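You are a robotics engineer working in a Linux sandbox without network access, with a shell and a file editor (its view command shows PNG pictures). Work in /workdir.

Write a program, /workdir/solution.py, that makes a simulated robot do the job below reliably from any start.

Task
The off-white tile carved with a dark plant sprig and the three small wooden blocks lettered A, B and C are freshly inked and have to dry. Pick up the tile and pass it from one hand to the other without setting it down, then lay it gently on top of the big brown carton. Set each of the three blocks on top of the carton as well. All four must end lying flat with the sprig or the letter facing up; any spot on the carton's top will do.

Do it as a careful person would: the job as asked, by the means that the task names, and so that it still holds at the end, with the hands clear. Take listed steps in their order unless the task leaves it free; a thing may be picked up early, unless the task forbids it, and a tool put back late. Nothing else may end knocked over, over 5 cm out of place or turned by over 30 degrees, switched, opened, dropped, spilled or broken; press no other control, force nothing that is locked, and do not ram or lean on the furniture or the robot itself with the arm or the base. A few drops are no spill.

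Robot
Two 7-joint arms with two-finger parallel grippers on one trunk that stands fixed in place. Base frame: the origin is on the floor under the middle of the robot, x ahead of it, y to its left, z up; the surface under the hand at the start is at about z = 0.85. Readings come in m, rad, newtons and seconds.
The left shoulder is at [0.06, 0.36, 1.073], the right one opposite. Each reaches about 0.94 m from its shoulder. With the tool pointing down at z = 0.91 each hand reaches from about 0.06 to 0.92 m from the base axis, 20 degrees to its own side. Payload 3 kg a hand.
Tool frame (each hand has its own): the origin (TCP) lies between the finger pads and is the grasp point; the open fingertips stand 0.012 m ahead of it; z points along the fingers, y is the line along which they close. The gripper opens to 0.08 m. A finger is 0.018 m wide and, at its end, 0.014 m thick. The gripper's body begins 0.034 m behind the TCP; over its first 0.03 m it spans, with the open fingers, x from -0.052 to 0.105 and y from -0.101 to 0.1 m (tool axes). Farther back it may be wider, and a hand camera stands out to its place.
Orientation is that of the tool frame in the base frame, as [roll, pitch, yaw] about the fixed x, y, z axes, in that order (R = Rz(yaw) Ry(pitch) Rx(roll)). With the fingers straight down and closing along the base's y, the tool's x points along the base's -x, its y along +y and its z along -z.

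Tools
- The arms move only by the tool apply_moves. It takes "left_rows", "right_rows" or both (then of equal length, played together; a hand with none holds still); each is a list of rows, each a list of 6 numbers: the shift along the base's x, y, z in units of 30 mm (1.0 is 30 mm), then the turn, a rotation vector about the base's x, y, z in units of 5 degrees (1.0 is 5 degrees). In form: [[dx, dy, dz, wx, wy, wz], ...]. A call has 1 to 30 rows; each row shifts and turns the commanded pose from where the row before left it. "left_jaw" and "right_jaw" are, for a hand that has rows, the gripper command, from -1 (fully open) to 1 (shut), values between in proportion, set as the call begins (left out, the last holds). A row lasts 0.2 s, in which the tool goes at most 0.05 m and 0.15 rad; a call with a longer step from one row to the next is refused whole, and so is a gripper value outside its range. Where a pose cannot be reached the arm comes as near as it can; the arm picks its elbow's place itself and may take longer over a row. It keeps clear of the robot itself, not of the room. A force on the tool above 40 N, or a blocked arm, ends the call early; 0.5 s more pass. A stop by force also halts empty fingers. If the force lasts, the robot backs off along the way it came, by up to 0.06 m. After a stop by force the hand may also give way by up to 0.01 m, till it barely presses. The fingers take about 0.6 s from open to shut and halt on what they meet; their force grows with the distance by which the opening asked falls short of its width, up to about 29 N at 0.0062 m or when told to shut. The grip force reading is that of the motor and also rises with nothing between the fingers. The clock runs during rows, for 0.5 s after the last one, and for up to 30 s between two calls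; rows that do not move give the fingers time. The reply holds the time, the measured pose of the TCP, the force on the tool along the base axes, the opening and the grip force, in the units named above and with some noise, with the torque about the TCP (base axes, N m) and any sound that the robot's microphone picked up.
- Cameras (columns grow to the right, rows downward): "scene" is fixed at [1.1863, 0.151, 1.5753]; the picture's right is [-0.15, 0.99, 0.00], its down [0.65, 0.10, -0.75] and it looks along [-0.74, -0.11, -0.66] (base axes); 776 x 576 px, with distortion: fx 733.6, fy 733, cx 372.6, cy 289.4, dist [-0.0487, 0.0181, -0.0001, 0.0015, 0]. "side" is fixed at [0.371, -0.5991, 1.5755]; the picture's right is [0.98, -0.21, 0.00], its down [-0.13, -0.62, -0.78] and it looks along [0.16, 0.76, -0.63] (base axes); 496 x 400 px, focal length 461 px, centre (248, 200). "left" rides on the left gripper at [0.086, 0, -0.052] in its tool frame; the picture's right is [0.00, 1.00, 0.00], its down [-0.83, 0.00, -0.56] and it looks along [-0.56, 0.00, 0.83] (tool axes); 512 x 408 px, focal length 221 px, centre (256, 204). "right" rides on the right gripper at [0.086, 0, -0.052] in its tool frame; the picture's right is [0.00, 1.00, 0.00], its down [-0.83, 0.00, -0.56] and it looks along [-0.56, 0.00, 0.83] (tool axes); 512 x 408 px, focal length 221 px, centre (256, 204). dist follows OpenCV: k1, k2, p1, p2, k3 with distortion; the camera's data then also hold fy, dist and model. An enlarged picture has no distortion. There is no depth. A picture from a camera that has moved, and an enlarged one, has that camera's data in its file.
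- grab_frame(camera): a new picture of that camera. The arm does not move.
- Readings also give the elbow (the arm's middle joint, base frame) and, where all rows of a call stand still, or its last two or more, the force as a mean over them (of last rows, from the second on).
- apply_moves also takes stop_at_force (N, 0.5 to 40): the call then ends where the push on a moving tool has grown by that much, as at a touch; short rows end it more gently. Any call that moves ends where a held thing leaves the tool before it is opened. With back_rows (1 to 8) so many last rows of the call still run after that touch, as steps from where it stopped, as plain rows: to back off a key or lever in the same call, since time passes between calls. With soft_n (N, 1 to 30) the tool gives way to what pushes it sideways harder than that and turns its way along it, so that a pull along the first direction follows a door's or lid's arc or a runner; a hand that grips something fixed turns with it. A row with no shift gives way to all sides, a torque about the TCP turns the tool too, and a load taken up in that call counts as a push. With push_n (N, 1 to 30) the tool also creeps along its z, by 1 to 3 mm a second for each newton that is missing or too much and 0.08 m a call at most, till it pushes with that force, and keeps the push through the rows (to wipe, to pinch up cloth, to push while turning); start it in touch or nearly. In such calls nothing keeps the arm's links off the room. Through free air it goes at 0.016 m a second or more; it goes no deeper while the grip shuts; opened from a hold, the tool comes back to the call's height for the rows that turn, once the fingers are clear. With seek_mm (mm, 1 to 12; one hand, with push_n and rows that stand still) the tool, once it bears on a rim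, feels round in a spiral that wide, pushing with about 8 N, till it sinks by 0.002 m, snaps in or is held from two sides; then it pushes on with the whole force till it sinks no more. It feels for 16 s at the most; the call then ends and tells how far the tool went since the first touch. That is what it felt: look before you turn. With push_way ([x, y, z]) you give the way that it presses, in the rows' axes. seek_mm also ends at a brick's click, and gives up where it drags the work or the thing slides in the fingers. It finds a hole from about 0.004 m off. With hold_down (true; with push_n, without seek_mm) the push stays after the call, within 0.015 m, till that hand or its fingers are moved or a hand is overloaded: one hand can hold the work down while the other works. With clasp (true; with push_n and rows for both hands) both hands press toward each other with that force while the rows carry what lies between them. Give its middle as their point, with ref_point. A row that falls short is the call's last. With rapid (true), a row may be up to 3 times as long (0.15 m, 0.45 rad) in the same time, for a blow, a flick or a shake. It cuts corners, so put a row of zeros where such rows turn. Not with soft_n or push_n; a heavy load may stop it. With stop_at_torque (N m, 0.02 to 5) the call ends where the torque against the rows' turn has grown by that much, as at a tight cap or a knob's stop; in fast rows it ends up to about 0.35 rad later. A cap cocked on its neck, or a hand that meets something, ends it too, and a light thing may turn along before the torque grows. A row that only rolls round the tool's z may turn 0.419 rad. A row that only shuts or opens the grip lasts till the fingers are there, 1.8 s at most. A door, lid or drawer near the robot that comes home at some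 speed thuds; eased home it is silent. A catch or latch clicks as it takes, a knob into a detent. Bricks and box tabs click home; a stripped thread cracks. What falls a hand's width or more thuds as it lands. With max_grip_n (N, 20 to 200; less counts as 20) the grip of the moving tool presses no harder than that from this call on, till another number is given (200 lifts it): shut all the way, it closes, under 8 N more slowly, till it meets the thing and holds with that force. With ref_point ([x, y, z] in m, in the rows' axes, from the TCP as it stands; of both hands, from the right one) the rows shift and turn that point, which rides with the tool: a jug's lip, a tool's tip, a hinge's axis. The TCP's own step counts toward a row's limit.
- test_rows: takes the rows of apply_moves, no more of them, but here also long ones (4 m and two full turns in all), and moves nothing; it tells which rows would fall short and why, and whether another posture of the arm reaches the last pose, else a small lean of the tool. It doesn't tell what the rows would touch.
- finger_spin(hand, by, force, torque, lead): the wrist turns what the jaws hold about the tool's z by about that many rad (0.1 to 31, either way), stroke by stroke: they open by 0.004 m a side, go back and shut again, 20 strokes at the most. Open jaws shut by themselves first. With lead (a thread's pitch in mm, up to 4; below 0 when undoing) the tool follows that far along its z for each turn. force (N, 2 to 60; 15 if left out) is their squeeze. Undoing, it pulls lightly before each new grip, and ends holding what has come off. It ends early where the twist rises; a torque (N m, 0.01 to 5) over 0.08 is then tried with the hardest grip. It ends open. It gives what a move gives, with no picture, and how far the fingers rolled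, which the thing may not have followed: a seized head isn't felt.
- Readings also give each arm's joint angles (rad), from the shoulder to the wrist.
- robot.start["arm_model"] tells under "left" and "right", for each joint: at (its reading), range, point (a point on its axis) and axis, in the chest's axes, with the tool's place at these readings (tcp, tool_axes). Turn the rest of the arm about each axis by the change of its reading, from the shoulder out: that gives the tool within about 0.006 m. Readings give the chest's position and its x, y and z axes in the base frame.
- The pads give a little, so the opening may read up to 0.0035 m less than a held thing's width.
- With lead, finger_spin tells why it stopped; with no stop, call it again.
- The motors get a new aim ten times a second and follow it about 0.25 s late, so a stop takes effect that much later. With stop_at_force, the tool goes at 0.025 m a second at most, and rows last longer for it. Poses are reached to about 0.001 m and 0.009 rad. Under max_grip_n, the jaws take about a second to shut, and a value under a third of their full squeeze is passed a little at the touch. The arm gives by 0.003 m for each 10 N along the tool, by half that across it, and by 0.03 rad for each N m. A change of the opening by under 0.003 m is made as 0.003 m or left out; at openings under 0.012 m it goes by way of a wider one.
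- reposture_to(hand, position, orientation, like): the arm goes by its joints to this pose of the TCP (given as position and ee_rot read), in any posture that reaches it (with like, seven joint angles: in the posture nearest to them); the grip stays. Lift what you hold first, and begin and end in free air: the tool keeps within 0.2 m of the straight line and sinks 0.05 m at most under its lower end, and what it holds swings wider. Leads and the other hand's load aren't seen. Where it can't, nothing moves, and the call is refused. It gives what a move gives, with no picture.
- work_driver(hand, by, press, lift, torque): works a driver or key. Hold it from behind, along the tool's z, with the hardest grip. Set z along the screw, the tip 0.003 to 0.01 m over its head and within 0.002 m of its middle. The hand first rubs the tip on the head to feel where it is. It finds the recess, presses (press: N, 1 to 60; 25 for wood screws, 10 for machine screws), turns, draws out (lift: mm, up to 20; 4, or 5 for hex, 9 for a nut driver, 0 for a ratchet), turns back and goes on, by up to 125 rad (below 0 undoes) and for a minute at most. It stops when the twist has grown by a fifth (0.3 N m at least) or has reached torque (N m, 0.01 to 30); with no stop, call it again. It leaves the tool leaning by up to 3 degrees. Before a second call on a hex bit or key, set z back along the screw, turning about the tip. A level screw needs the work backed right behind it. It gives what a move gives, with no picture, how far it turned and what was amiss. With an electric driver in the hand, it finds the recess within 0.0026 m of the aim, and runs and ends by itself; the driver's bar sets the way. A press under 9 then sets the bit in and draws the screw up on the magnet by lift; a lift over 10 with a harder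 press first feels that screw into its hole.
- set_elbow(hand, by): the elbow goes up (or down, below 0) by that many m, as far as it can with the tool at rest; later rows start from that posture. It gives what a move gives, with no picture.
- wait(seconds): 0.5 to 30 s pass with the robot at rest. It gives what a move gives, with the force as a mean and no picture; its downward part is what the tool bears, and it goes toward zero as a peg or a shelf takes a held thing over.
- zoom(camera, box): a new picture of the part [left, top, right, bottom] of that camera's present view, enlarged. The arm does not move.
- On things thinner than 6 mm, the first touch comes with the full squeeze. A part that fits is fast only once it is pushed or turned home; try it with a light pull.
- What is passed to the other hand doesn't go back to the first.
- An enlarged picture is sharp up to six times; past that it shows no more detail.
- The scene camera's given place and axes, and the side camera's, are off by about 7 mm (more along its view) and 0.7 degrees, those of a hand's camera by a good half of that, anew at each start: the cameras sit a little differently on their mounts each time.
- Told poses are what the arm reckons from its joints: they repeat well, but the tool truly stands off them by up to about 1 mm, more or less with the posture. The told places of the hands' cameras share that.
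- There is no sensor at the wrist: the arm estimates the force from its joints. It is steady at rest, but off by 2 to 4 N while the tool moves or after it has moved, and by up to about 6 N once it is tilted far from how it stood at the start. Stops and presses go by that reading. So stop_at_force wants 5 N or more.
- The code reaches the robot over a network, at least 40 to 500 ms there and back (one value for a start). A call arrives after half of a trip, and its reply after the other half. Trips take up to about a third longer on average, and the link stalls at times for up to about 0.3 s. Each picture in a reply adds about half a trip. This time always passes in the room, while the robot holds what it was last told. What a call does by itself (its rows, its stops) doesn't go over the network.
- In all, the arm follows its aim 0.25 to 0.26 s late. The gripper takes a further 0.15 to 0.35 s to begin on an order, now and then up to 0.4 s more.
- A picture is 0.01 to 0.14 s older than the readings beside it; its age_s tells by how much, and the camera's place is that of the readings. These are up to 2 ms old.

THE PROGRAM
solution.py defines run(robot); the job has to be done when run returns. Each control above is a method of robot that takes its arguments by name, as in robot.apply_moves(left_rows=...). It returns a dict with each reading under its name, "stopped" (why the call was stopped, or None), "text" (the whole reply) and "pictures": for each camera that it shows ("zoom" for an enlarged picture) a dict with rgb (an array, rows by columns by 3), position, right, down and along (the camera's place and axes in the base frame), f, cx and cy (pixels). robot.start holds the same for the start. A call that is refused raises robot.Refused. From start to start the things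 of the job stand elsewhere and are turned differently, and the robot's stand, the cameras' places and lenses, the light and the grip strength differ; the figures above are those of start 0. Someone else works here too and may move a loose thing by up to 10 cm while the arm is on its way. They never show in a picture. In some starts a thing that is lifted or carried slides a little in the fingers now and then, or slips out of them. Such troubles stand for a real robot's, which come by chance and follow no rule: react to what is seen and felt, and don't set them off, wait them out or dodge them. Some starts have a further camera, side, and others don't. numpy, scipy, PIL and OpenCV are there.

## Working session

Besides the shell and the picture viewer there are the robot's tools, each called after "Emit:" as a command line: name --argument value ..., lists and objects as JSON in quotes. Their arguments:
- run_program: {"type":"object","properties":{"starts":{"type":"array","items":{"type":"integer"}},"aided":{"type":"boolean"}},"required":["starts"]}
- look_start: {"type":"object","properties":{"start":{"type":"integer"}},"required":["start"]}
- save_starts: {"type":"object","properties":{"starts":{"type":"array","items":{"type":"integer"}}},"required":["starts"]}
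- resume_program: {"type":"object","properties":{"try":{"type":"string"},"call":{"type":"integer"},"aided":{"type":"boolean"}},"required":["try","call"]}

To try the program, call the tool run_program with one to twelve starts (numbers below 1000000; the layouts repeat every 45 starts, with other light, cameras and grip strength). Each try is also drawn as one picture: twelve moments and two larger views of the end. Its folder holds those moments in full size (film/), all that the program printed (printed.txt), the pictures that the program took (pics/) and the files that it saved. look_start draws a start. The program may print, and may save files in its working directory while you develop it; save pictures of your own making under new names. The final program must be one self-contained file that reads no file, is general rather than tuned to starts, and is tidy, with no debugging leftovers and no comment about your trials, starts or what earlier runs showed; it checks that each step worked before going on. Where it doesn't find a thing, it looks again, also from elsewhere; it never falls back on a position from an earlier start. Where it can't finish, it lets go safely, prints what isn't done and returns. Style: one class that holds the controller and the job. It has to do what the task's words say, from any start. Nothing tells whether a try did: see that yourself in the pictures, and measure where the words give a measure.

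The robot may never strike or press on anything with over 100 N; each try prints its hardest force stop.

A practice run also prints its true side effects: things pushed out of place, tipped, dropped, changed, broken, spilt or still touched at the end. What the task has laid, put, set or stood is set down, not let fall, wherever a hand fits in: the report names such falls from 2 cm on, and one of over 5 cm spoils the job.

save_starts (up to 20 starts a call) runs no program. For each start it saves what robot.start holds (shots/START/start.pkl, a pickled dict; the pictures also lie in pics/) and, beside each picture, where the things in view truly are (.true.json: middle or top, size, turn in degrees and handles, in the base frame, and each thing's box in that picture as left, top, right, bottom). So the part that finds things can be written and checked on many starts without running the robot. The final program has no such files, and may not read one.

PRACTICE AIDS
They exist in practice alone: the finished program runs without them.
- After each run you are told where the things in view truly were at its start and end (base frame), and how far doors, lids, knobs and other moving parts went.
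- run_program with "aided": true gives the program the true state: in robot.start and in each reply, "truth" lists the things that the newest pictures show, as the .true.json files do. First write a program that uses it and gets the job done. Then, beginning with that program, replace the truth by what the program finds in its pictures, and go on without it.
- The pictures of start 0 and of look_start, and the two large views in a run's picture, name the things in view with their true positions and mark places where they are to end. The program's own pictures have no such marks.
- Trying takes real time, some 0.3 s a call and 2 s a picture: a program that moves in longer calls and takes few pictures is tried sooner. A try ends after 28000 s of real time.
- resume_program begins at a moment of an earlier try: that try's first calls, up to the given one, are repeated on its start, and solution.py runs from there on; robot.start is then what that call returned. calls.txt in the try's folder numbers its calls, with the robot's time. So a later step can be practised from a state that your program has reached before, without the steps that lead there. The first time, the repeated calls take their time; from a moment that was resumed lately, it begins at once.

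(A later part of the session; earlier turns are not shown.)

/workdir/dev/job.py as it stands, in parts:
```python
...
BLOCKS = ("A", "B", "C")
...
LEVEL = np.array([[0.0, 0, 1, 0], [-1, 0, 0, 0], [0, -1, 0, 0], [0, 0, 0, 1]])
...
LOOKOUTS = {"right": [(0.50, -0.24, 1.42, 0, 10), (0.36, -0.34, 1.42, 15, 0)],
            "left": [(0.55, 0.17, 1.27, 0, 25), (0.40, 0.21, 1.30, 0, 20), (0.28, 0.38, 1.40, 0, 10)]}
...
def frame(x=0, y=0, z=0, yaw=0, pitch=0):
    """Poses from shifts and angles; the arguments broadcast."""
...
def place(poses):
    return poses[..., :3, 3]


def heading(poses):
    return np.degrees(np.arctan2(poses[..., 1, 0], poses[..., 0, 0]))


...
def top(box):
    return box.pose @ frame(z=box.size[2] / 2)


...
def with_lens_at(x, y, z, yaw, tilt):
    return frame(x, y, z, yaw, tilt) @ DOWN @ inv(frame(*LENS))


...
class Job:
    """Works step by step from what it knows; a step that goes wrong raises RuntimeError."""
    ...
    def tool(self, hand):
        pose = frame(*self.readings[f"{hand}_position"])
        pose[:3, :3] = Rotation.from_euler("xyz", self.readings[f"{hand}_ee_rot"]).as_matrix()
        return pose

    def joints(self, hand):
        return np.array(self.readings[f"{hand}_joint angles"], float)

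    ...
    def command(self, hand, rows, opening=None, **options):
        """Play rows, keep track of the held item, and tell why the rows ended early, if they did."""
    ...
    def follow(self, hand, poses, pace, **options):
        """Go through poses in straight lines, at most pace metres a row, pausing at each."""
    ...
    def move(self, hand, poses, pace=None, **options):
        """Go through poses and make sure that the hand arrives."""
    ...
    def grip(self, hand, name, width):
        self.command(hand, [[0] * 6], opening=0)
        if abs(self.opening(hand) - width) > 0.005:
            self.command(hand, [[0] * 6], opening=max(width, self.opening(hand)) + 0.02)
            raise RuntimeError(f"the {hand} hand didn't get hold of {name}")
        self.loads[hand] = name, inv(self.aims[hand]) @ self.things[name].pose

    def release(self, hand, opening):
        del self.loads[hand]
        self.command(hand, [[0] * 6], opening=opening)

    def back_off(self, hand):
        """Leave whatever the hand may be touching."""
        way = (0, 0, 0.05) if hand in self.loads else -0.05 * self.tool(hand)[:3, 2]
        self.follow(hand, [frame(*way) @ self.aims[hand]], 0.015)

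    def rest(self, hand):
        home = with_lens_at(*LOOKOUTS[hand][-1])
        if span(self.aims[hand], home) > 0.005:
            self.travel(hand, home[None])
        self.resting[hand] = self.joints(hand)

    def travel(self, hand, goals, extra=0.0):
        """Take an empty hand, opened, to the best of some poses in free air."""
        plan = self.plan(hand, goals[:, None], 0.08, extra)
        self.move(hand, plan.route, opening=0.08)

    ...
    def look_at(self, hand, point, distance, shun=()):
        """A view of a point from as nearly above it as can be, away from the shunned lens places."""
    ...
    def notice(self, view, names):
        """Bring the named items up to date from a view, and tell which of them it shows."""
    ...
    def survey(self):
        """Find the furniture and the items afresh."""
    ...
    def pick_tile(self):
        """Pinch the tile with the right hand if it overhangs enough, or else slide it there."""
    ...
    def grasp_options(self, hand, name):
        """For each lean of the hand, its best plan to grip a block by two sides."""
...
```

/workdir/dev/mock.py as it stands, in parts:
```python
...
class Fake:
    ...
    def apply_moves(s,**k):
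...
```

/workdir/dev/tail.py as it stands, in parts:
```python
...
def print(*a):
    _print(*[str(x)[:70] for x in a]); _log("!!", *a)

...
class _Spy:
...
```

View /workdir/dev/o.png

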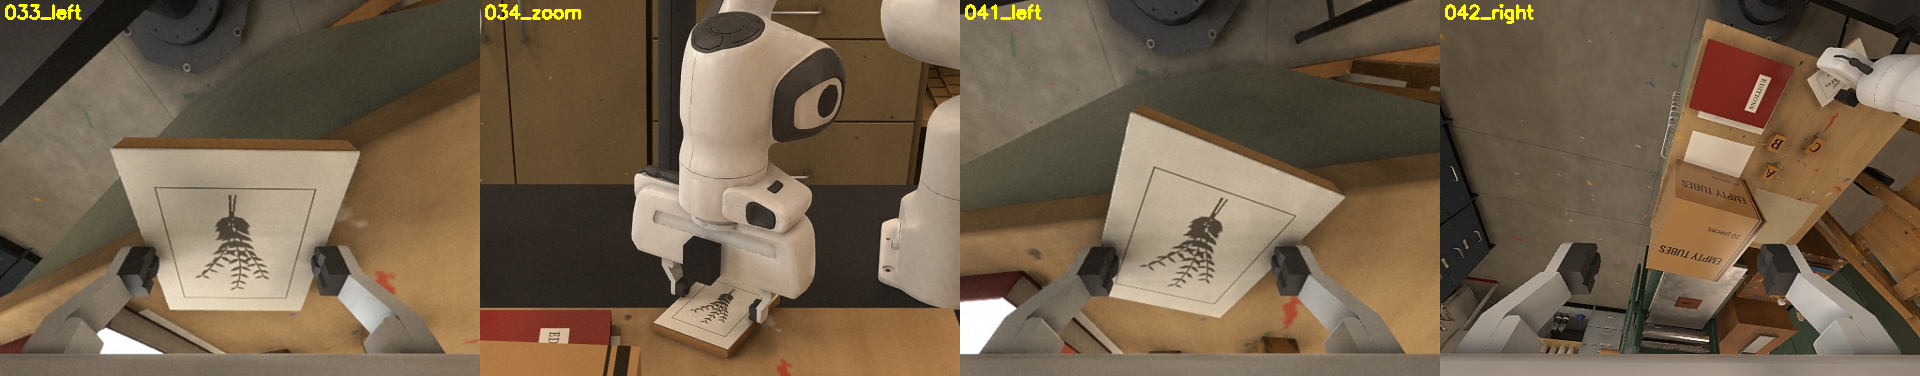

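```bash
cd /workdir; cat > dev/x1.py <<'EOF'


def run(robot):
    J = Job.__new__(Job); J.robot = robot; J.readings = robot.start; J.loads = {}; J.aims = {"left": J.tool("left")}
    base = J.tool("left")
    J.follow("left", [frame(z=0.01) @ base], 0.01); J.command("left", [[0] * 6], opening=0.064)
    for press in (0.002, 0.005):
        for pace in (0.004, 0.012):
            out = []
            for d in (frame(yaw=12), frame(x=0.02), frame(y=0.02)):
                for a, b in ((np.eye(4), d), (d, np.eye(4))):
                    P = lambda m, z: frame(*(place(base) + place(m) + [0, 0, z]), heading(m)) @ inv(frame(*place(base))) @ base
                    J.follow("left", [P(a, -press)], 0.004)
                    f0 = J.readings["left_ft_force"][2]
                    s = J.follow("left", [P(b, -press)], pace)
                    out.append(f"{f0:.0f}>{J.readings['left_ft_force'][2]:.0f}{'!' if s else ''}")
            print(press, pace, out)
    robot.grab_frame(camera="left")
EOF
cat dev/job.py dev/x1.py > solution.py
```

```text
(no output)
```

Emit:
resume_program --try "011_start91" --call 24

```text
start 91: the program ran to its end; ended at 128 s after 51 calls; force stops 12, the hardest at 44 N; side effects: lino block is still touched; picture: runs/013_start91/film.png
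truly, at the start (base frame, m): lino block middle [0.358, 0.237, 0.856], turned -173.0 degrees; stock carton middle [0.78, -0.166, 0.95], turned -94.0 degrees; type block middle [0.596, 0.009, 0.862], turned -96.0 degrees; type block middle [0.503, -0.021, 0.862], turned 86.0 degrees; type block middle [0.484, 0.089, 0.862], turned 72.0 degrees; etching paper middle [0.61, -0.16, 0.85], its own corners [[0.535, -0.255, 0.85], [0.685, -0.255, 0.85], [0.685, -0.065, 0.85], [0.535, -0.065, 0.85]], 100% lying open; edition book middle [0.4, -0.18, 0.859], turned 0.0 degrees; etching paper middle [0.42, -0.16, 0.85], its own corners [[0.345, -0.255, 0.85], [0.495, -0.255, 0.85], [0.495, -0.065, 0.85], [0.345, -0.065, 0.85]], 100% lying open
truly, at the end (base frame, m): lino block middle [0.323, 0.032, 0.856], turned -120.0 degrees; stock carton middle [0.78, -0.166, 0.95], turned -94.0 degrees; type block middle [0.596, 0.009, 0.862], turned -96.0 degrees; type block middle [0.503, -0.021, 0.862], turned 86.0 degrees; type block middle [0.484, 0.089, 0.862], turned 72.0 degrees; etching paper middle [0.42, -0.16, 0.85], its own corners [[0.345, -0.255, 0.85], [0.495, -0.255, 0.85], [0.495, -0.065, 0.85], [0.345, -0.065, 0.85]], 100% lying open; edition book middle [0.4, -0.18, 0.859], turned 0.0 degrees; paper table etching paper drawer middle [0.62, -0.049, 0.753], slid to 0.0 (shut 0.0, open 0.381); etching paper middle [0.61, -0.16, 0.85], its own corners [[0.535, -0.255, 0.85], [0.685, -0.255, 0.85], [0.685, -0.065, 0.85], [0.535, -0.065, 0.85]], 100% lying open; paper table blotters drawer middle [0.62, -0.049, 0.663], slid to 0.0 (shut 0.0, open 0.381); paper table white mounts drawer middle [0.62, -0.049, 0.573], slid to 0.0 (shut 0.0, open 0.381)
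truly, parts that move: paper table etching paper drawer slides from 0 (shut) to 381 (open) mm: 0 at the start, 0 to 0 on the way, 0 at the end; paper table blotters drawer slides from 0 (shut) to 381 (open) mm: 0 at the start, 0 to 0 on the way, 0 at the end; paper table white mounts drawer slides from 0 (shut) to 381 (open) mm: 0 at the start, 0 to 0 on the way, 0 at the end
0.002 0.004 ['7>13', '12>18', '21>-0!', '6>10', '15>18', '25>0!']
0.002 0.012 ['8>10', '16>22', '24>1!', '6>8', '15>20', '1>6']
0.005 0.004 ['20>31', '3>15', '27>2!', '2>14', '26>0!', '13>2!']
0.005 0.012 ['16>25', '37>6!', '16>33', '5>14', '27>2!', '14>28']
```

```bash
cd /workdir; cat > dev/x1.py <<'EOF'


def run(robot):
    go = lambda rows, **k: robot.apply_moves(left_rows=[list(map(float, r)) for r in rows], **k)
    z = lambda r: r["left_position"][2]
    r = go([[0, 0, 0.3, 0, 0, 0]]); r = go([[0] * 6], left_jaw=-0.6); r = go([[0, 0, -0.3, 0, 0, 0]])
    for press in (0.003, 0.002):
        r = go([[0, 0, -press / 0.03, 0, 0, 0]]); total = 0.003 if press == 0.003 else 0.005
        for n in (6, 2):
            out = [f"{r['left_ft_force'][2]:.0f}"]
            for d in ([0, 0, 0, 0, 0, 2.4], [0.67, 0, 0, 0, 0, 0], [0, 0.67, 0, 0, 0, 0]):
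                for sign in (1, -1):
                    r = go([np.array(d) * sign / n] * n)
                    out.append(f"{r['left_ft_force'][2]:.0f}@{(z(r) - 0.874) * 1000:.1f}{'!' if r['stopped'] else ''}")
                    if r["stopped"]:
                        r = go([[0, 0, -total / 0.03, 0, 0, 0]])
            print(total, n, *out)
    robot.grab_frame(camera="left")
EOF
cat dev/job.py dev/x1.py > solution.py
```

```text
(no output)
```

Emit:
resume_program --try "011_start91" --call 24

```text
start 91: the program ran to its end; ended at 93 s after 38 calls; force stops 8, the hardest at 40 N; side effects: lino block is still touched; picture: runs/014_start91/film.png
truly, at the start (base frame, m): lino block middle [0.358, 0.237, 0.856], turned -173.0 degrees; stock carton middle [0.78, -0.166, 0.95], turned -94.0 degrees; type block middle [0.596, 0.009, 0.862], turned -96.0 degrees; type block middle [0.503, -0.021, 0.862], turned 86.0 degrees; type block middle [0.484, 0.089, 0.862], turned 72.0 degrees; etching paper middle [0.61, -0.16, 0.85], its own corners [[0.535, -0.255, 0.85], [0.685, -0.255, 0.85], [0.685, -0.065, 0.85], [0.535, -0.065, 0.85]], 100% lying open; edition book middle [0.4, -0.18, 0.859], turned 0.0 degrees; etching paper middle [0.42, -0.16, 0.85], its own corners [[0.345, -0.255, 0.85], [0.495, -0.255, 0.85], [0.495, -0.065, 0.85], [0.345, -0.065, 0.85]], 100% lying open
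truly, at the end (base frame, m): lino block middle [0.311, 0.057, 0.856], turned -115.0 degrees; stock carton middle [0.78, -0.166, 0.95], turned -94.0 degrees; type block middle [0.596, 0.009, 0.862], turned -96.0 degrees; type block middle [0.503, -0.021, 0.862], turned 86.0 degrees; type block middle [0.484, 0.089, 0.862], turned 72.0 degrees; etching paper middle [0.42, -0.16, 0.85], its own corners [[0.345, -0.255, 0.85], [0.495, -0.255, 0.85], [0.495, -0.065, 0.85], [0.345, -0.065, 0.85]], 100% lying open; edition book middle [0.4, -0.18, 0.859], turned 0.0 degrees; paper table etching paper drawer middle [0.62, -0.049, 0.753], slid to 0.0 (shut 0.0, open 0.381); etching paper middle [0.61, -0.16, 0.85], its own corners [[0.535, -0.255, 0.85], [0.685, -0.255, 0.85], [0.685, -0.065, 0.85], [0.535, -0.065, 0.85]], 100% lying open; paper table blotters drawer middle [0.62, -0.049, 0.663], slid to 0.0 (shut 0.0, open 0.381)
truly, parts that move: paper table etching paper drawer slides from 0 (shut) to 381 (open) mm: 0 at the start, 0 to 0 on the way, 0 at the end; paper table blotters drawer slides from 0 (shut) to 381 (open) mm: 0 at the start, 0 to 0 on the way, 0 at the end; paper table white mounts drawer slides from 0 (shut) to 381 (open) mm: 0 at the start, 0 to 0 on the way, 0 at the end
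0.003 6 8 9@0.0 9@0.0 1@0.1! 8@0.1 9@0.3 -1@0.1!
0.003 2 9 -0@0.2! 3@0.1! 10@0.1 8@0.3 8@0.2 -0@0.2!
0.005 6 14 15@0.2 15@0.2 2@0.2! 12@0.2 14@0.2 14@0.3
0.005 2 14 -0@0.3! 3@0.0! 15@0.3 14@0.1 11@0.3 17@0.1
```

```bash
cd /workdir; sed -n 12,19p runs/011_start97/calls.txt | tr '\n' ';'; cat > dev/x1.py <<'EOF'


def run(robot):
    go = lambda rows, **k: robot.apply_moves(left_rows=[list(map(float, r)) for r in rows], **k)
    r = robot.start
    print(np.round(r["left_position"], 4), np.round(r["left_ee_rot"], 2), r["left_ft_force"])
    if r["left_ft_force"][2] < 6:
        r = go([[0, 0, -0.0035 / 0.03, 0, 0, 0]])
    for n in (2, 2, 2):
        out = [f"{r['left_ft_force'][2]:.0f}"]
        for d in ([0, 0, 0, 0, 0, -2.4], [0.67, 0, 0, 0, 0, 0], [0, 0.67, 0, 0, 0, 0]):
            for sign in (1, -1):
                r = go([np.array(d) * sign / n] * n)
                out.append(f"{r['left_ft_force'][2]:.0f}{'!' if r['stopped'] else ''}")
                if r["stopped"]:
                    r = go([[0, 0, -0.0035 / 0.03, 0, 0, 0]])
        print(*out)
EOF
cat dev/job.py dev/x1.py > solution.py
```

```text
12 24.6 s apply_moves;13 24.8 s grab_frame;14 27.6 s apply_moves;15 29.6 s apply_moves;16 33.9 s apply_moves;17 35.4 s apply_moves;18 36.5 s apply_moves;19 36.7 s grab_frame;
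```

Emit:
resume_program --try "009_start91" --call 15

```text
start 91: the program ran to its end; ended at 48 s after 19 calls; force stops 0; side effects: lino block is still touched; picture: runs/015_start91/film.png
truly, at the start (base frame, m): lino block middle [0.358, 0.237, 0.856], turned -173.0 degrees; stock carton middle [0.78, -0.166, 0.95], turned -94.0 degrees; type block middle [0.596, 0.009, 0.862], turned -96.0 degrees; type block middle [0.503, -0.021, 0.862], turned 86.0 degrees; type block middle [0.484, 0.089, 0.862], turned 72.0 degrees; etching paper middle [0.61, -0.16, 0.85], its own corners [[0.535, -0.255, 0.85], [0.685, -0.255, 0.85], [0.685, -0.065, 0.85], [0.535, -0.065, 0.85]], 100% lying open; edition book middle [0.4, -0.18, 0.859], turned 0.0 degrees; etching paper middle [0.42, -0.16, 0.85], its own corners [[0.345, -0.255, 0.85], [0.495, -0.255, 0.85], [0.495, -0.065, 0.85], [0.345, -0.065, 0.85]], 100% lying open
truly, at the end (base frame, m): lino block middle [0.358, 0.24, 0.856], turned -177.0 degrees; stock carton middle [0.78, -0.166, 0.95], turned -94.0 degrees; type block middle [0.596, 0.009, 0.862], turned -96.0 degrees; type block middle [0.503, -0.021, 0.862], turned 86.0 degrees; type block middle [0.484, 0.089, 0.862], turned 72.0 degrees; etching paper middle [0.42, -0.16, 0.85], its own corners [[0.345, -0.255, 0.85], [0.495, -0.255, 0.85], [0.495, -0.065, 0.85], [0.345, -0.065, 0.85]], 100% lying open; paper table etching paper drawer middle [0.62, -0.049, 0.753], slid to 0.0 (shut 0.0, open 0.381); edition book middle [0.4, -0.18, 0.859], turned 0.0 degrees; paper table blotters drawer middle [0.62, -0.049, 0.663], slid to 0.0 (shut 0.0, open 0.381); press felt middle [0.792, 0.132, 0.851], its own corners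 [[0.666, 0.009, 0.851], [0.905, 0.005, 0.851], [0.912, 0.246, 0.851], [0.673, 0.251, 0.851]], 100% lying open
truly, parts that move: paper table etching paper drawer slides from 0 (shut) to 381 (open) mm: 0 at the start, 0 to 0 on the way, 0 at the end; paper table blotters drawer slides from 0 (shut) to 381 (open) mm: 0 at the start, 0 to 0 on the way, 0 at the end
[0.3576 0.2394 0.8765] [ 3.14 -0.35 -2.99] [-0.1, -0.3, 2.5]
12 10 14 16 9 8 12
12 12 12 14 12 11 13
13 8 11 14 12 11 12
```

Emit:
resume_program --try "011_start97" --call 16

```text
start 97: the program ran to its end; ended at 56 s after 20 calls; force stops 2, the hardest at 40 N; side effects: lino block is still touched; picture: runs/016_start97/film.png
truly, at the start (base frame, m): lino block middle [0.415, 0.013, 0.856], turned -114.0 degrees; stock carton middle [0.816, -0.173, 0.95], turned -85.0 degrees; type block middle [0.535, 0.032, 0.862], turned 134.0 degrees; type block middle [0.712, 0.282, 0.862], turned -110.0 degrees; type block middle [0.386, 0.16, 0.862], turned 83.0 degrees; etching paper middle [0.61, -0.16, 0.85], its own corners [[0.535, -0.255, 0.85], [0.685, -0.255, 0.85], [0.685, -0.065, 0.85], [0.535, -0.065, 0.85]], 100% lying open
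truly, at the end (base frame, m): lino block middle [0.323, 0.031, 0.856], turned -85.0 degrees; stock carton middle [0.816, -0.173, 0.95], turned -85.0 degrees; type block middle [0.535, 0.032, 0.862], turned 134.0 degrees; type block middle [0.712, 0.282, 0.862], turned -110.0 degrees; type block middle [0.386, 0.16, 0.862], turned 83.0 degrees; etching paper middle [0.42, -0.16, 0.85], its own corners [[0.345, -0.255, 0.85], [0.495, -0.255, 0.85], [0.495, -0.065, 0.85], [0.345, -0.065, 0.85]], 100% lying open; edition book middle [0.4, -0.18, 0.859], turned 0.0 degrees; paper table etching paper drawer middle [0.62, -0.049, 0.753], slid to 0.0 (shut 0.0, open 0.381); etching paper middle [0.61, -0.16, 0.85], its own corners [[0.535, -0.255, 0.85], [0.685, -0.255, 0.85], [0.685, -0.065, 0.85], [0.535, -0.065, 0.85]], 100% lying open; paper table blotters drawer middle [0.62, -0.049, 0.663], slid to 0.0 (shut 0.0, open 0.381); paper table white mounts drawer middle [0.62, -0.049, 0.573], slid to 0.0 (shut 0.0, open 0.381)
truly, parts that move: paper table etching paper drawer slides from 0 (shut) to 381 (open) mm: 0 at the start, 0 to 0 on the way, 0 at the end; paper table blotters drawer slides from 0 (shut) to 381 (open) mm: 0 at the start, 0 to 0 on the way, 0 at the end; paper table white mounts drawer slides from 0 (shut) to 381 (open) mm: 0 at the start, 0 to 0 on the way, 0 at the end
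[0.3155 0.0142 0.8743] [3.14 0.   1.55] [2.1, 0.7, 7.3]
7 6 8 8 7 9 10
10 8 9 8 10 10 0!
8 1! 8 8 7 6 9
```

```bash
cd /workdir/runs; for d in 008* 009* 011*; do f=$d/debug.txt; [ -f $f ] || f=$d/printed.txt; echo -n "$d tile-in-hand: "; grep -E "notice tile \([-0-9.]+,[-0-9.]+,1\.(09|12|05)[0-9]*," $f | head -3 | grep -o "^ *notice tile ([^)]*) d=[0-9]*" | grep -o "d=[0-9]*" | tr '\n' ' '; echo -n " | blocks set: "; grep -E "notice [ABC] \([-0-9.]+,[-0-9.]+,1\.06" $f | grep -o "d=[0-9]*" | tr '\n' ' '; echo -n "| z: "; grep -A1 "set_block" $f | grep "stop_at_force': 6" | grep -o "[01]\.[0-9]* *\] F" | tr -d ']F' | tr '\n' ' '; echo; done
```

```text
008_start0 tile-in-hand: d=3 d=3 d=0  | blocks set: d=1 d=1 | z: 1.0667  1.0673  
009_start107 tile-in-hand: d=2 d=2 d=1  | blocks set: d=1 d=0 | z: 1.0664  0.8676  1.0668  
009_start112 tile-in-hand: d=1 d=1 d=1  | blocks set: d=1 d=1 d=1 | z: 1.0672  1.0669  1.0669  
009_start91 tile-in-hand:  | blocks set: | z: 
009_start93 tile-in-hand: d=1 d=2 d=1  | blocks set: d=2 d=3 d=1 | z: 1.0665  1.0661  0.8671  1.0668  
009_start95 tile-in-hand: d=1 d=2 d=0  | blocks set: d=1 d=0 d=1 | z: 1.0665  1.0665  1.0673  
009_start97 tile-in-hand: d=1  | blocks set: | z: 
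011_start100 tile-in-hand: d=1 d=1 d=1  | blocks set: d=1 d=2 d=1 | z: 1.0672  1.0659  1.0662  
011_start101 tile-in-hand: d=1 d=5 d=1  | blocks set: d=2 d=3 d=1 | z: 1.0667  1.0664  1.0666  
011_start91 tile-in-hand:  | blocks set: | z: 
011_start94 tile-in-hand: d=3 d=2 d=3  | blocks set: d=1 d=1 d=1 d=1 | z: 1.0666  1.0657  1.0664  
011_start96 tile-in-hand: d=1 d=3 d=0  | blocks set: d=1 | z: 1.0683  
011_start97 tile-in-hand: d=2 d=2 d=2  | blocks set: d=2 d=1 d=1 | z: 1.0678  1.0668  1.0658  
011_start98 tile-in-hand: d=1 d=1 d=0  | blocks set: d=1 d=1 d=1 | z: 1.0659  1.0662  0.8672  1.0656  
011_start99 tile-in-hand: d=1 d=3 d=1  | blocks set: d=1 d=1 d=2 | z: 1.0661  1.0679  1.0665  
```

```bash
cd /workdir; ls runs/011_start96/pics | grep png | tail -12 | tr '\n' ' '; python - <<'EOF'
import glob,cv2,numpy as np
fs=sorted(f for f in glob.glob('runs/011_start96/pics/*.png') if '/000_' not in f)[-9:]
fs=[f for f in fs if 'left' in f][:6]
ims=[]
for f in fs:
    im=cv2.resize(cv2.imread(f),None,fx=1.25,fy=1.25,interpolation=cv2.INTER_CUBIC); cv2.putText(im,f.split('/')[-1][:-4],(4,18),0,0.6,(0,255,255),2); ims.append(im)
while len(ims)%3: ims.append(ims[0]*0)
cv2.imwrite('dev/o.png',np.vstack([np.hstack(ims[i:i+3]) for i in range(0,len(ims),3)]))
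EOF
```

```text
154_right.png 158_left.png 169_left.png 172_right.png 175_right.png 177_left.png 179_left.png 181_left.png 184_right.png 187_left.png 190_left.png 194_right.png 
```

View /workdir/dev/o.png

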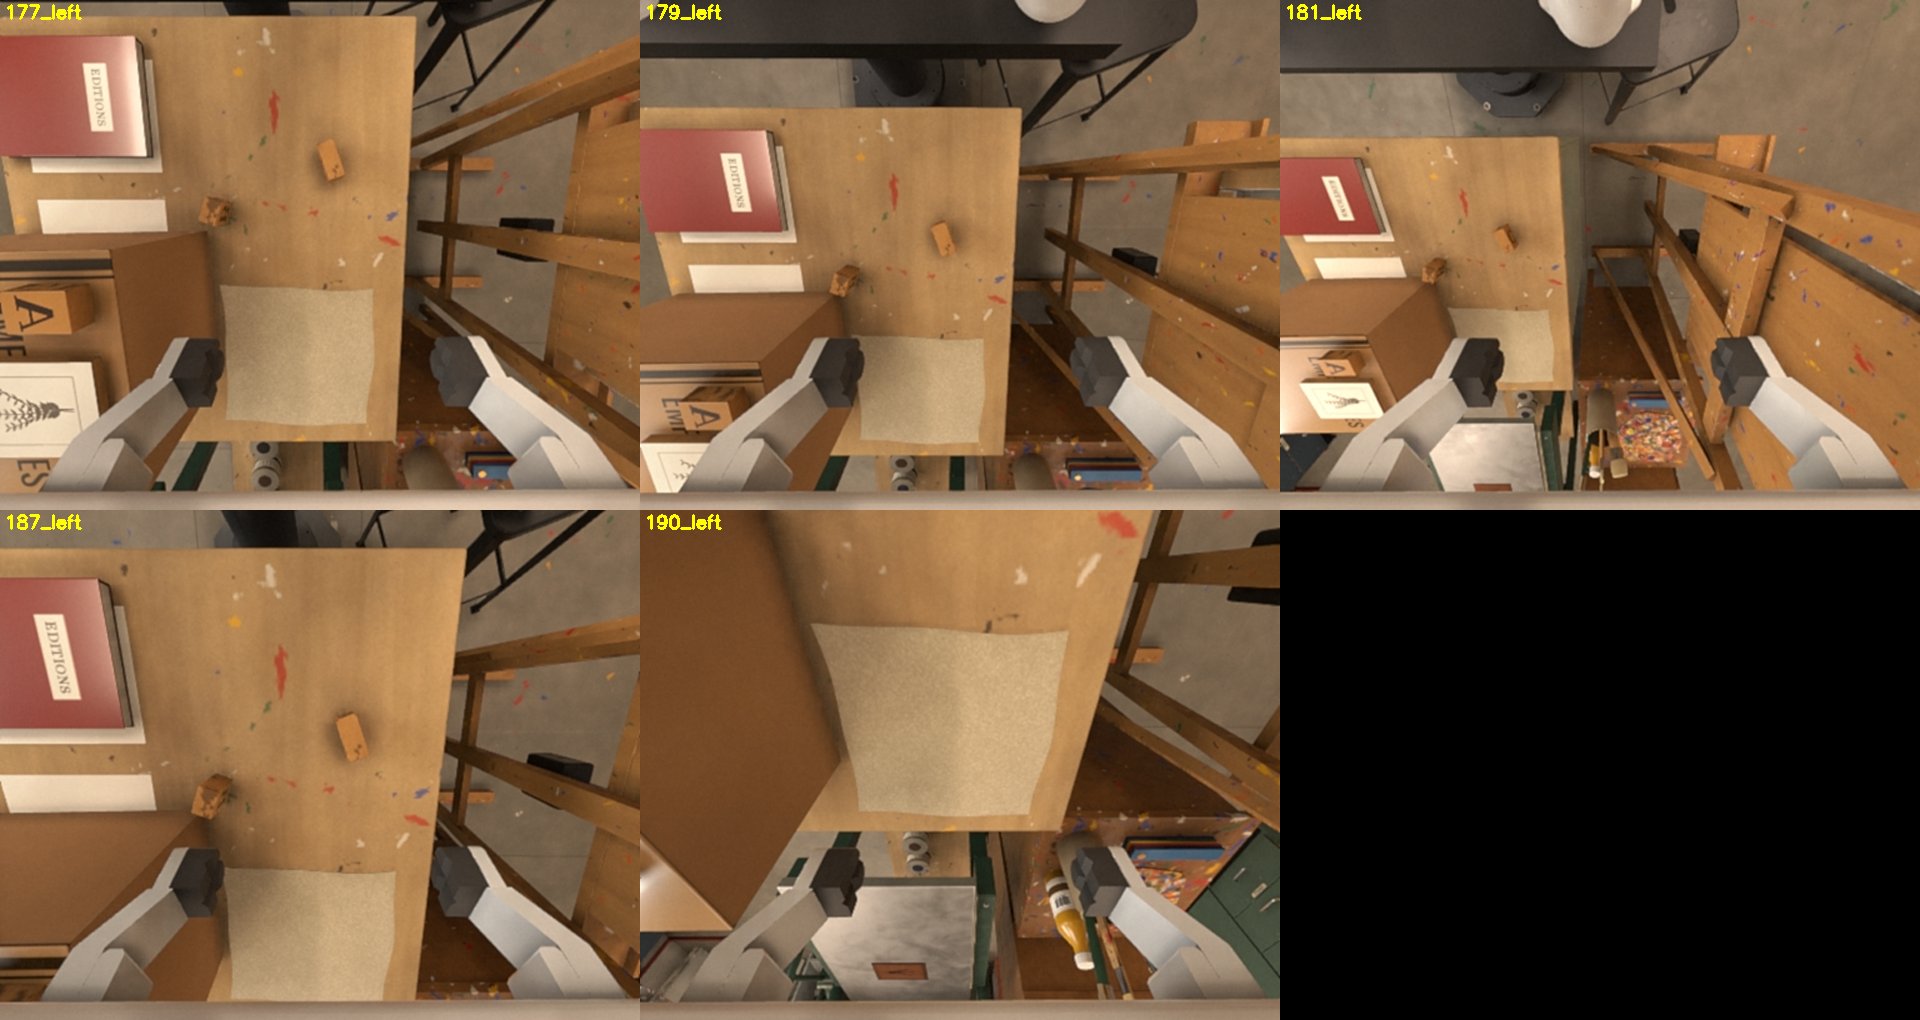

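```bash
cd /workdir; cat > dev/x2.py <<'EOF'


def run(robot):
    import pickle
    rng = np.random.default_rng(int(abs(robot.start["right_position"][1]) * 1e6))
    spy = _Spy(robot); J = Job(spy)
    shots = []
    truth = {}
    snap = J.snap
    grab = robot.grab_frame
    class R2(_Spy):
        def grab_frame(self, **a):
            r = grab(**a); truth["now"] = r["truth"]; return r
    J.robot = R2(robot)
    def snap2(h):
        v = snap(h); shots.append(dict(tag=tag, hand=h, rgb=v.rgb.astype(np.float16), pose=v.pose, focal=v.focal, centre=v.centre, truth=truth["now"])); return v
    J.snap = snap2
    tag = "first"; J.survey(); tag = "other"
    try:
        for _ in range(4):
            if not J.loads: J.pick_tile()
        goal = frame(0.42, 0.08, 1.0, 10) @ LEVEL
        J.move("right", [frame(0.3, 0.03, 1.03, 0) @ LEVEL, goal])
        print("q", J.joints("right"))
        way = -1 if J.joints("right")[6] > -0.6 else 1
        roll = 140
        J.follow("right", [goal @ frame(yaw=way * roll / 2), goal @ frame(yaw=way * roll)], 0.03)
        print("q", J.joints("right"))
        J.release("right", 0.08); J.back_off("right"); J.things.pop("tile")
        J.follow("right", [frame(z=0.1) @ J.aims["right"] @ frame(yaw=-way * roll)], 0.03)
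    except RuntimeError as e:
        print(e)
    J.rest("right")
    for name in BLOCKS:
        try:
            J.notice(J.look_at("left", place(top(J.things[name])), 0.25), [name])
            plan, opening = min(J.grasp_options("left", name), key=lambda p: p[0].cost)
            J.move("left", plan.route, opening=opening); J.move("left", plan.steps[1:2], 0.02)
            J.grip("left", name, opening - 0.022)
            J.move("left", plan.steps[2:])
            up = frame(z=rng.uniform(0.05, 0.1)) @ J.aims["left"]
            J.follow("left", [up @ frame(pitch=rng.choice([-1, 1]) * rng.uniform(35, 55))], 0.03)
            J.release("left", 0.08); J.things.pop(name)
        except RuntimeError as e:
            print(e); J.things.pop(name, None)
    J.rest("left")
    tag = "survey"
    for hand, lookouts in LOOKOUTS.items():
        for lookout in lookouts:
            J.travel(hand, with_lens_at(*lookout)[None]); J.snap(hand)
    seen = {}
    for s in shots[-5:]:
        for t in s["truth"]:
            if t["name"] in ("type block", "lino block"): seen[tuple(t["centre"])] = t
    for i, (c, t) in enumerate(seen.items()):
        print(t["name"][:4], c, t["yaw"], t.get("tilt"))
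        tried = []; tag = f"close{i}"
        for _ in range(3):
            try:
                if c[2] > 0.8: tried.append(place(J.look_at("left", np.array(c), 0.22, tried).pose))
            except RuntimeError as e:
                print(e)
    pickle.dump(dict(shots=[s for s in shots if s["tag"] != "other"], items=list(seen.values()), things={k: tuple(v) for k, v in J.things.items()}), open("data.pkl", "wb"))
EOF
cat dev/job.py dev/tail.py dev/x2.py > solution.py
```

```text
(no output)
```

Emit:
run_program --starts '[95,100,101,62,66,70]' --aided true

```text
start 95: the program ran to its end; ended at 173 s after 88 calls; force stops 1, the hardest at 40 N; side effects: lino block tipped; type a tipped; type a was dropped, not set down; type c was dropped, not set down; lino block was dropped, not set down; lino block was let fall 6 cm into its place; picture: runs/017_start95/film.png
truly, at the start (base frame, m): lino block middle [0.439, 0.074, 0.856], turned 36.0 degrees; stock carton middle [0.725, -0.146, 0.95], turned 90.0 degrees; type block middle [0.623, 0.331, 0.862], turned 102.0 degrees; type block middle [0.428, 0.25, 0.862], turned -99.0 degrees; type block middle [0.573, 0.222, 0.862], turned -26.0 degrees; etching paper middle [0.61, -0.11, 0.85], its own corners [[0.535, -0.205, 0.85], [0.685, -0.205, 0.85], [0.685, -0.015, 0.85], [0.535, -0.015, 0.85]], 100% lying open; edition book middle [0.4, -0.13, 0.859], turned 0.0 degrees; etching paper middle [0.42, -0.11, 0.85], its own corners [[0.345, -0.205, 0.85], [0.495, -0.205, 0.85], [0.495, -0.015, 0.85], [0.345, -0.015, 0.85]], 100% lying open
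truly, at the end (base frame, m): lino block middle [0.384, 0.186, 0.856], turned -138.0 degrees; stock carton middle [0.725, -0.146, 0.95], turned 90.0 degrees; type block middle [0.422, 0.334, 0.867], turned 105.0 degrees; type block middle [0.426, 0.26, 0.862], turned -97.0 degrees; type block middle [0.598, 0.214, 0.862], turned -22.0 degrees; press felt middle [0.792, 0.182, 0.851], its own corners [[0.666, 0.059, 0.851], [0.905, 0.055, 0.851], [0.912, 0.296, 0.851], [0.673, 0.301, 0.851]], 100% lying open; paper table etching paper drawer middle [0.62, 0.001, 0.753], slid to 0.0 (shut 0.0, open 0.381); etching paper middle [0.61, -0.11, 0.85], its own corners [[0.535, -0.205, 0.85], [0.685, -0.205, 0.85], [0.685, -0.015, 0.85], [0.535, -0.015, 0.85]], 100% lying open; paper table blotters drawer middle [0.62, 0.001, 0.663], slid to 0.0 (shut 0.0, open 0.381); easel ledge middle [0.62, 0.71, 0.914], slid to -0.0 (shut 0.0, open 0.4); etching paper middle [0.42, -0.11, 0.85], its own corners [[0.345, -0.205, 0.85], [0.495, -0.205, 0.85], [0.495, -0.015, 0.85], [0.345, -0.015, 0.85]], 100% lying open
truly, parts that move: paper table etching paper drawer slides from 0 (shut) to 381 (open) mm: 0 at the start, 0 to 0 on the way, 0 at the end; paper table blotters drawer slides from 0 (shut) to 381 (open) mm: 0 at the start, 0 to 0 on the way, 0 at the end; paper table white mounts drawer slides from 0 (shut) to 381 (open) mm: 0 at the start, 0 to 0 on the way, 0 at the end; paper table cream mounts drawer slides from 0 (shut) to 381 (open) mm: 0 at the start, 0 to 0 on the way, 0 at the end; easel ledge slides from 0 (shut) to 400 (open) mm: -0 at the start, -0 to -0 on the way, -0 at the end
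q [-0.649 -0.979  1.691  2.367 -1.766  0.489  1.417]
q [-0.635 -1.141  1.646  2.356 -1.716  0.351 -0.981]
the left hand didn't arrive: stopped in row 5 (left hand): the force o
lino (0.384, 0.186, 0.856) -138.0 180
type (0.422, 0.334, 0.867) 105.0 90
type (0.426, 0.26, 0.862) -97.0 0
type (0.598, 0.214, 0.862) -22.0 0

start 100: the program ran to its end; ended at 134 s after 78 calls; force stops 1, the hardest at 40 N; side effects: type b tipped; type c was dropped, not set down; type b was dropped, not set down; type a was dropped, not set down; type block was let fall 16 cm into its place; type block was let fall 11 cm into its place; picture: runs/017_start100/film.png
truly, at the start (base frame, m): lino block middle [0.373, 0.067, 0.856], turned 85.0 degrees; stock carton middle [0.778, -0.164, 0.95], turned -71.0 degrees; type block middle [0.528, 0.111, 0.862], turned -8.0 degrees; type block middle [0.494, 0.018, 0.862], turned 86.0 degrees; type block middle [0.368, 0.218, 0.862], turned -162.0 degrees
truly, at the end (base frame, m): lino block middle [0.373, 0.067, 0.856], turned 85.0 degrees; stock carton middle [0.778, -0.164, 0.95], turned -71.0 degrees; type block middle [0.389, 0.153, 0.862], turned -41.0 degrees; type block middle [0.599, 0.011, 0.862], turned 57.0 degrees; type block middle [0.444, 0.238, 0.862], turned -165.0 degrees; easel ledge middle [0.62, 0.66, 0.914], slid to -0.0 (shut 0.0, open 0.4); press felt middle [0.792, 0.132, 0.851], its own corners [[0.666, 0.009, 0.851], [0.905, 0.005, 0.851], [0.912, 0.246, 0.851], [0.673, 0.251, 0.851]], 100% lying open; painting middle [0.62, 0.68, 1.015], turned 180.0 degrees
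truly, parts that move: paper table etching paper drawer slides from 0 (shut) to 381 (open) mm: 0 at the start, 0 to 0 on the way, 0 at the end; paper table blotters drawer slides from 0 (shut) to 381 (open) mm: 0 at the start, 0 to 0 on the way, 0 at the end; paper table white mounts drawer slides from 0 (shut) to 381 (open) mm: 0 at the start, 0 to 0 on the way, 0 at the end; paper table cream mounts drawer slides from 0 (shut) to 381 (open) mm: 0 at the start, 0 to 0 on the way, 0 at the end; easel ledge slides from 0 (shut) to 400 (open) mm: -0 at the start, -0 to -0 on the way, -0 at the end
the tile didn't slide: stopped in row 4 (left hand): the force on the 
lino (0.373, 0.067, 0.856) 85.0 0
type (0.389, 0.153, 0.862) -41.0 0
type (0.599, 0.011, 0.862) 57.0 180
type (0.444, 0.238, 0.862) -165.0 0

start 101: the program ran to its end; ended at 176 s after 79 calls; force stops 0; side effects: lino block tipped; type a tipped; type b tipped; type c tipped; type a on the floor; type c on the floor; picture: runs/017_start101/film.png
truly, at the start (base frame, m): lino block middle [0.408, 0.091, 0.856], turned 124.0 degrees; stock carton middle [0.769, -0.163, 0.95], turned -72.0 degrees; type block middle [0.594, 0.112, 0.862], turned -59.0 degrees; type block middle [0.563, 0.039, 0.862], turned -154.0 degrees; type block middle [0.355, 0.268, 0.862], turned 20.0 degrees; etching paper middle [0.61, -0.16, 0.85], its own corners [[0.535, -0.255, 0.85], [0.685, -0.255, 0.85], [0.685, -0.065, 0.85], [0.535, -0.065, 0.85]], 100% lying open; etching paper middle [0.42, -0.16, 0.85], its own corners [[0.345, -0.255, 0.85], [0.495, -0.255, 0.85], [0.495, -0.065, 0.85], [0.345, -0.065, 0.85]], 100% lying open; edition book middle [0.4, -0.18, 0.859], turned 0.0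 degrees
truly, at the end (base frame, m): lino block middle [0.414, 0.159, 0.856], turned -97.0 degrees; stock carton middle [0.769, -0.163, 0.95], turned -72.0 degrees; type block middle [0.631, 0.529, 0.017], turned 21.0 degrees; type block middle [0.609, -0.06, 0.862], turned -169.0 degrees; type block middle [0.8, 0.275, 0.012], turned -34.0 degrees; etching paper middle [0.61, -0.16, 0.85], its own corners [[0.535, -0.255, 0.85], [0.685, -0.255, 0.85], [0.685, -0.065, 0.85], [0.535, -0.065, 0.85]], 100% lying open; etching paper middle [0.42, -0.16, 0.85], its own corners [[0.345, -0.255, 0.85], [0.495, -0.255, 0.85], [0.495, -0.065, 0.85], [0.345, -0.065, 0.85]], 100% lying open; edition book middle [0.4, -0.18, 0.859], turned 0.0 degrees; paper table etching paper drawer middle [0.62, -0.049, 0.753], slid to 0.0 (shut 0.0, open 0.381); paper table blotters drawer middle [0.62, -0.049, 0.663], slid to 0.0 (shut 0.0, open 0.381); press felt middle [0.792, 0.132, 0.851], its own corners [[0.666, 0.009, 0.851], [0.905, 0.005, 0.851], [0.912, 0.246, 0.851], [0.673, 0.251, 0.851]], 100% lying open; paper table white mounts drawer middle [0.62, -0.049, 0.573], slid to 0.0 (shut 0.0, open 0.381)
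truly, parts that move: paper table etching paper drawer slides from 0 (shut) to 381 (open) mm: 0 at the start, 0 to 0 on the way, 0 at the end; paper table blotters drawer slides from 0 (shut) to 381 (open) mm: 0 at the start, 0 to 0 on the way, 0 at the end; paper table white mounts drawer slides from 0 (shut) to 381 (open) mm: 0 at the start, 0 to 0 on the way, 0 at the end; paper table cream mounts drawer slides from 0 (shut) to 381 (open) mm: 0 at the start, 0 to 0 on the way, 0 at the end
q [-0.649 -0.983  1.691  2.368 -1.761  0.492  1.414]
q [-0.634 -1.148  1.642  2.358 -1.738  0.344 -0.956]
lino (0.414, 0.159, 0.856) -97.0 180
type (0.631, 0.529, 0.017) 21.0 90
type (0.609, -0.06, 0.862) -169.0 180
type (0.8, 0.275, 0.012) -34.0 180

start 62: the program crashed; ended at 111 s after 48 calls; force stops 0; side effects: none; picture: runs/017_start62/film.png
truly, at the start (base frame, m): lino block middle [0.58, 0.177, 0.856], turned -47.0 degrees; stock carton middle [0.706, -0.298, 0.95], turned 141.0 degrees; type block middle [0.706, -0.04, 0.862], turned -168.0 degrees; type block middle [0.77, 0.218, 0.862], turned 105.0 degrees; type block middle [0.711, 0.151, 0.862], turned -41.0 degrees; etching paper middle [0.601, -0.191, 0.85], its own corners [[0.481, -0.205, 0.85], [0.587, -0.311, 0.85], [0.721, -0.177, 0.85], [0.615, -0.071, 0.85]], 100% lying open; etching paper middle [0.467, -0.057, 0.85], its own corners [[0.346, -0.071, 0.85], [0.453, -0.177, 0.85], [0.587, -0.042, 0.85], [0.481, 0.064, 0.85]], 100% lying open; edition book middle [0.438, -0.057, 0.859], turned -45.0 degrees
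truly, at the end (base frame, m): lino block middle [0.56, 0.159, 0.856], turned -75.0 degrees; stock carton middle [0.706, -0.298, 0.95], turned 141.0 degrees; type block middle [0.706, -0.04, 0.862], turned -168.0 degrees; type block middle [0.77, 0.218, 0.862], turned 105.0 degrees; type block middle [0.711, 0.151, 0.862], turned -41.0 degrees; edition book middle [0.438, -0.057, 0.859], turned -45.0 degrees; etching paper middle [0.467, -0.057, 0.85], its own corners [[0.346, -0.071, 0.85], [0.453, -0.177, 0.85], [0.587, -0.042, 0.85], [0.481, 0.064, 0.85]], 100% lying open; etching paper middle [0.601, -0.191, 0.85], its own corners [[0.481, -0.205, 0.85], [0.587, -0.311, 0.85], [0.721, -0.177, 0.85], [0.615, -0.071, 0.85]], 100% lying open
truly, parts that move: paper table etching paper drawer slides from 0 (shut) to 381 (open) mm: 0 at the start, 0 to 0 on the way, 0 at the end; paper table blotters drawer slides from 0 (shut) to 381 (open) mm: 0 at the start, 0 to 0 on the way, 0 at the end; paper table white mounts drawer slides from 0 (shut) to 381 (open) mm: 0 at the start, 0 to 0 on the way, 0 at the end
q [ 0.487  0.225  0.672  2.449 -2.162  1.396  1.066]
q [ 0.628  0.201  0.527  2.449 -2.15   1.36  -1.36 ]
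Traceback (most recent call last):
  File "solution.py", line 1222, in run
    J.release("right", 0.08); J.back_off("right"); J.things.pop("tile")
    ~~~~~~~~~^^^^^^^^^^^^^^^
  File "solution.py", line 520, in release
    del self.loads[hand]
        ~~~~~~~~~~^^^^^^
KeyError: 'right'

start 66: the program ran to its end; ended at 181 s after 92 calls; force stops 1, the hardest at 40 N; side effects: type a tipped; type a was dropped, not set down; type b was dropped, not set down; type block was let fall 15 cm into its place; type block was let fall 15 cm into its place; type block was let fall 4 cm into its place; picture: runs/017_start66/film.png
truly, at the start (base frame, m): lino block middle [0.733, 0.172, 0.856], turned -39.0 degrees; stock carton middle [0.668, -0.296, 0.95], turned -143.0 degrees; type block middle [0.647, 0.084, 0.862], turned -131.0 degrees; type block middle [0.581, 0.007, 0.862], turned 131.0 degrees; type block middle [0.697, 0.321, 0.862], turned 50.0 degrees; etching paper middle [0.601, -0.191, 0.85], its own corners [[0.481, -0.205, 0.85], [0.587, -0.311, 0.85], [0.721, -0.176, 0.85], [0.615, -0.07, 0.85]], 100% lying open; etching paper middle [0.467, -0.056, 0.85], its own corners [[0.347, -0.071, 0.85], [0.453, -0.177, 0.85], [0.587, -0.042, 0.85], [0.481, 0.064, 0.85]], 100% lying open; edition book middle [0.438, -0.056, 0.859], turned -45.0 degrees
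truly, at the end (base frame, m): lino block middle [0.596, 0.176, 0.856], turned -94.0 degrees; stock carton middle [0.668, -0.296, 0.95], turned -143.0 degrees; type block middle [0.742, 0.001, 0.862], turned -132.0 degrees; type block middle [0.727, 0.188, 0.862], turned 141.0 degrees; type block middle [0.684, 0.325, 0.862], turned 30.0 degrees; etching paper middle [0.467, -0.056, 0.85], its own corners [[0.347, -0.071, 0.85], [0.453, -0.177, 0.85], [0.587, -0.042, 0.85], [0.481, 0.064, 0.85]], 100% lying open; edition book middle [0.438, -0.056, 0.859], turned -45.0 degrees; paper table etching paper drawer middle [0.687, -0.119, 0.753], slid to 0.0 (shut 0.0, open 0.381)
truly, parts that move: paper table etching paper drawer slides from 0 (shut) to 381 (open) mm: 0 at the start, 0 to 0 on the way, 0 at the end; paper table blotters drawer slides from 0 (shut) to 381 (open) mm: 0 at the start, 0 to 0 on the way, 0 at the end; paper table white mounts drawer slides from 0 (shut) to 381 (open) mm: 0 at the start, 0 to 0 on the way, 0 at the end; paper table cream mounts drawer slides from 0 (shut) to 381 (open) mm: 0 at the start, 0 to 0 on the way, 0 at the end
the tile didn't slide: stopped in row 5 (left hand): the force on the 
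C slipped out of the left hand
lino (0.596, 0.176, 0.856) -94.0 0
type (0.742, 0.001, 0.862) -132.0 180
type (0.727, 0.188, 0.862) 141.0 0
type (0.684, 0.325, 0.862) 30.0 0

start 70: the program ran to its end; ended at 90 s after 49 calls; force stops 2, the hardest at 50 N; side effects: type a tipped; type b tipped; type a was dropped, not set down; type b was dropped, not set down; type block was let fall 16 cm into its place; type block was let fall 16 cm into its place; picture: runs/017_start70/film.png
truly, at the start (base frame, m): lino block middle [0.414, 0.232, 0.856], turned 8.0 degrees; stock carton middle [0.87, -0.206, 0.95], turned 91.0 degrees; type block middle [0.671, 0.098, 0.862], turned 83.0 degrees; type block middle [0.49, 0.03, 0.862], turned 75.0 degrees; type block middle [0.568, 0.031, 0.862], turned 35.0 degrees; edition book middle [0.45, -0.18, 0.859], turned 0.0 degrees; etching paper middle [0.47, -0.16, 0.85], its own corners [[0.395, -0.255, 0.85], [0.545, -0.255, 0.85], [0.545, -0.065, 0.85], [0.395, -0.065, 0.85]], 100% lying open; etching paper middle [0.66, -0.16, 0.85], its own corners [[0.585, -0.255, 0.85], [0.735, -0.255, 0.85], [0.735, -0.065, 0.85], [0.585, -0.065, 0.85]], 100% lying open
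truly, at the end (base frame, m): 
truly, parts that move: paper table etching paper drawer slides from 0 (shut) to 381 (open) mm: 0 at the start, 0 to 0 on the way, 0 at the end; paper table blotters drawer slides from 0 (shut) to 381 (open) mm: 0 at the start, 0 to 0 on the way, 0 at the end; paper table white mounts drawer slides from 0 (shut) to 381 (open) mm: 0 at the start, 0 to 0 on the way, 0 at the end; paper table cream mounts drawer slides from 0 (shut) to 381 (open) mm: 0 at the start, 0 to 0 on the way, 0 at the end
the tile didn't slide: stopped in row 12 (left hand): the force on the
the left hand didn't arrive: stopped in row 2 (left hand): the force o
```

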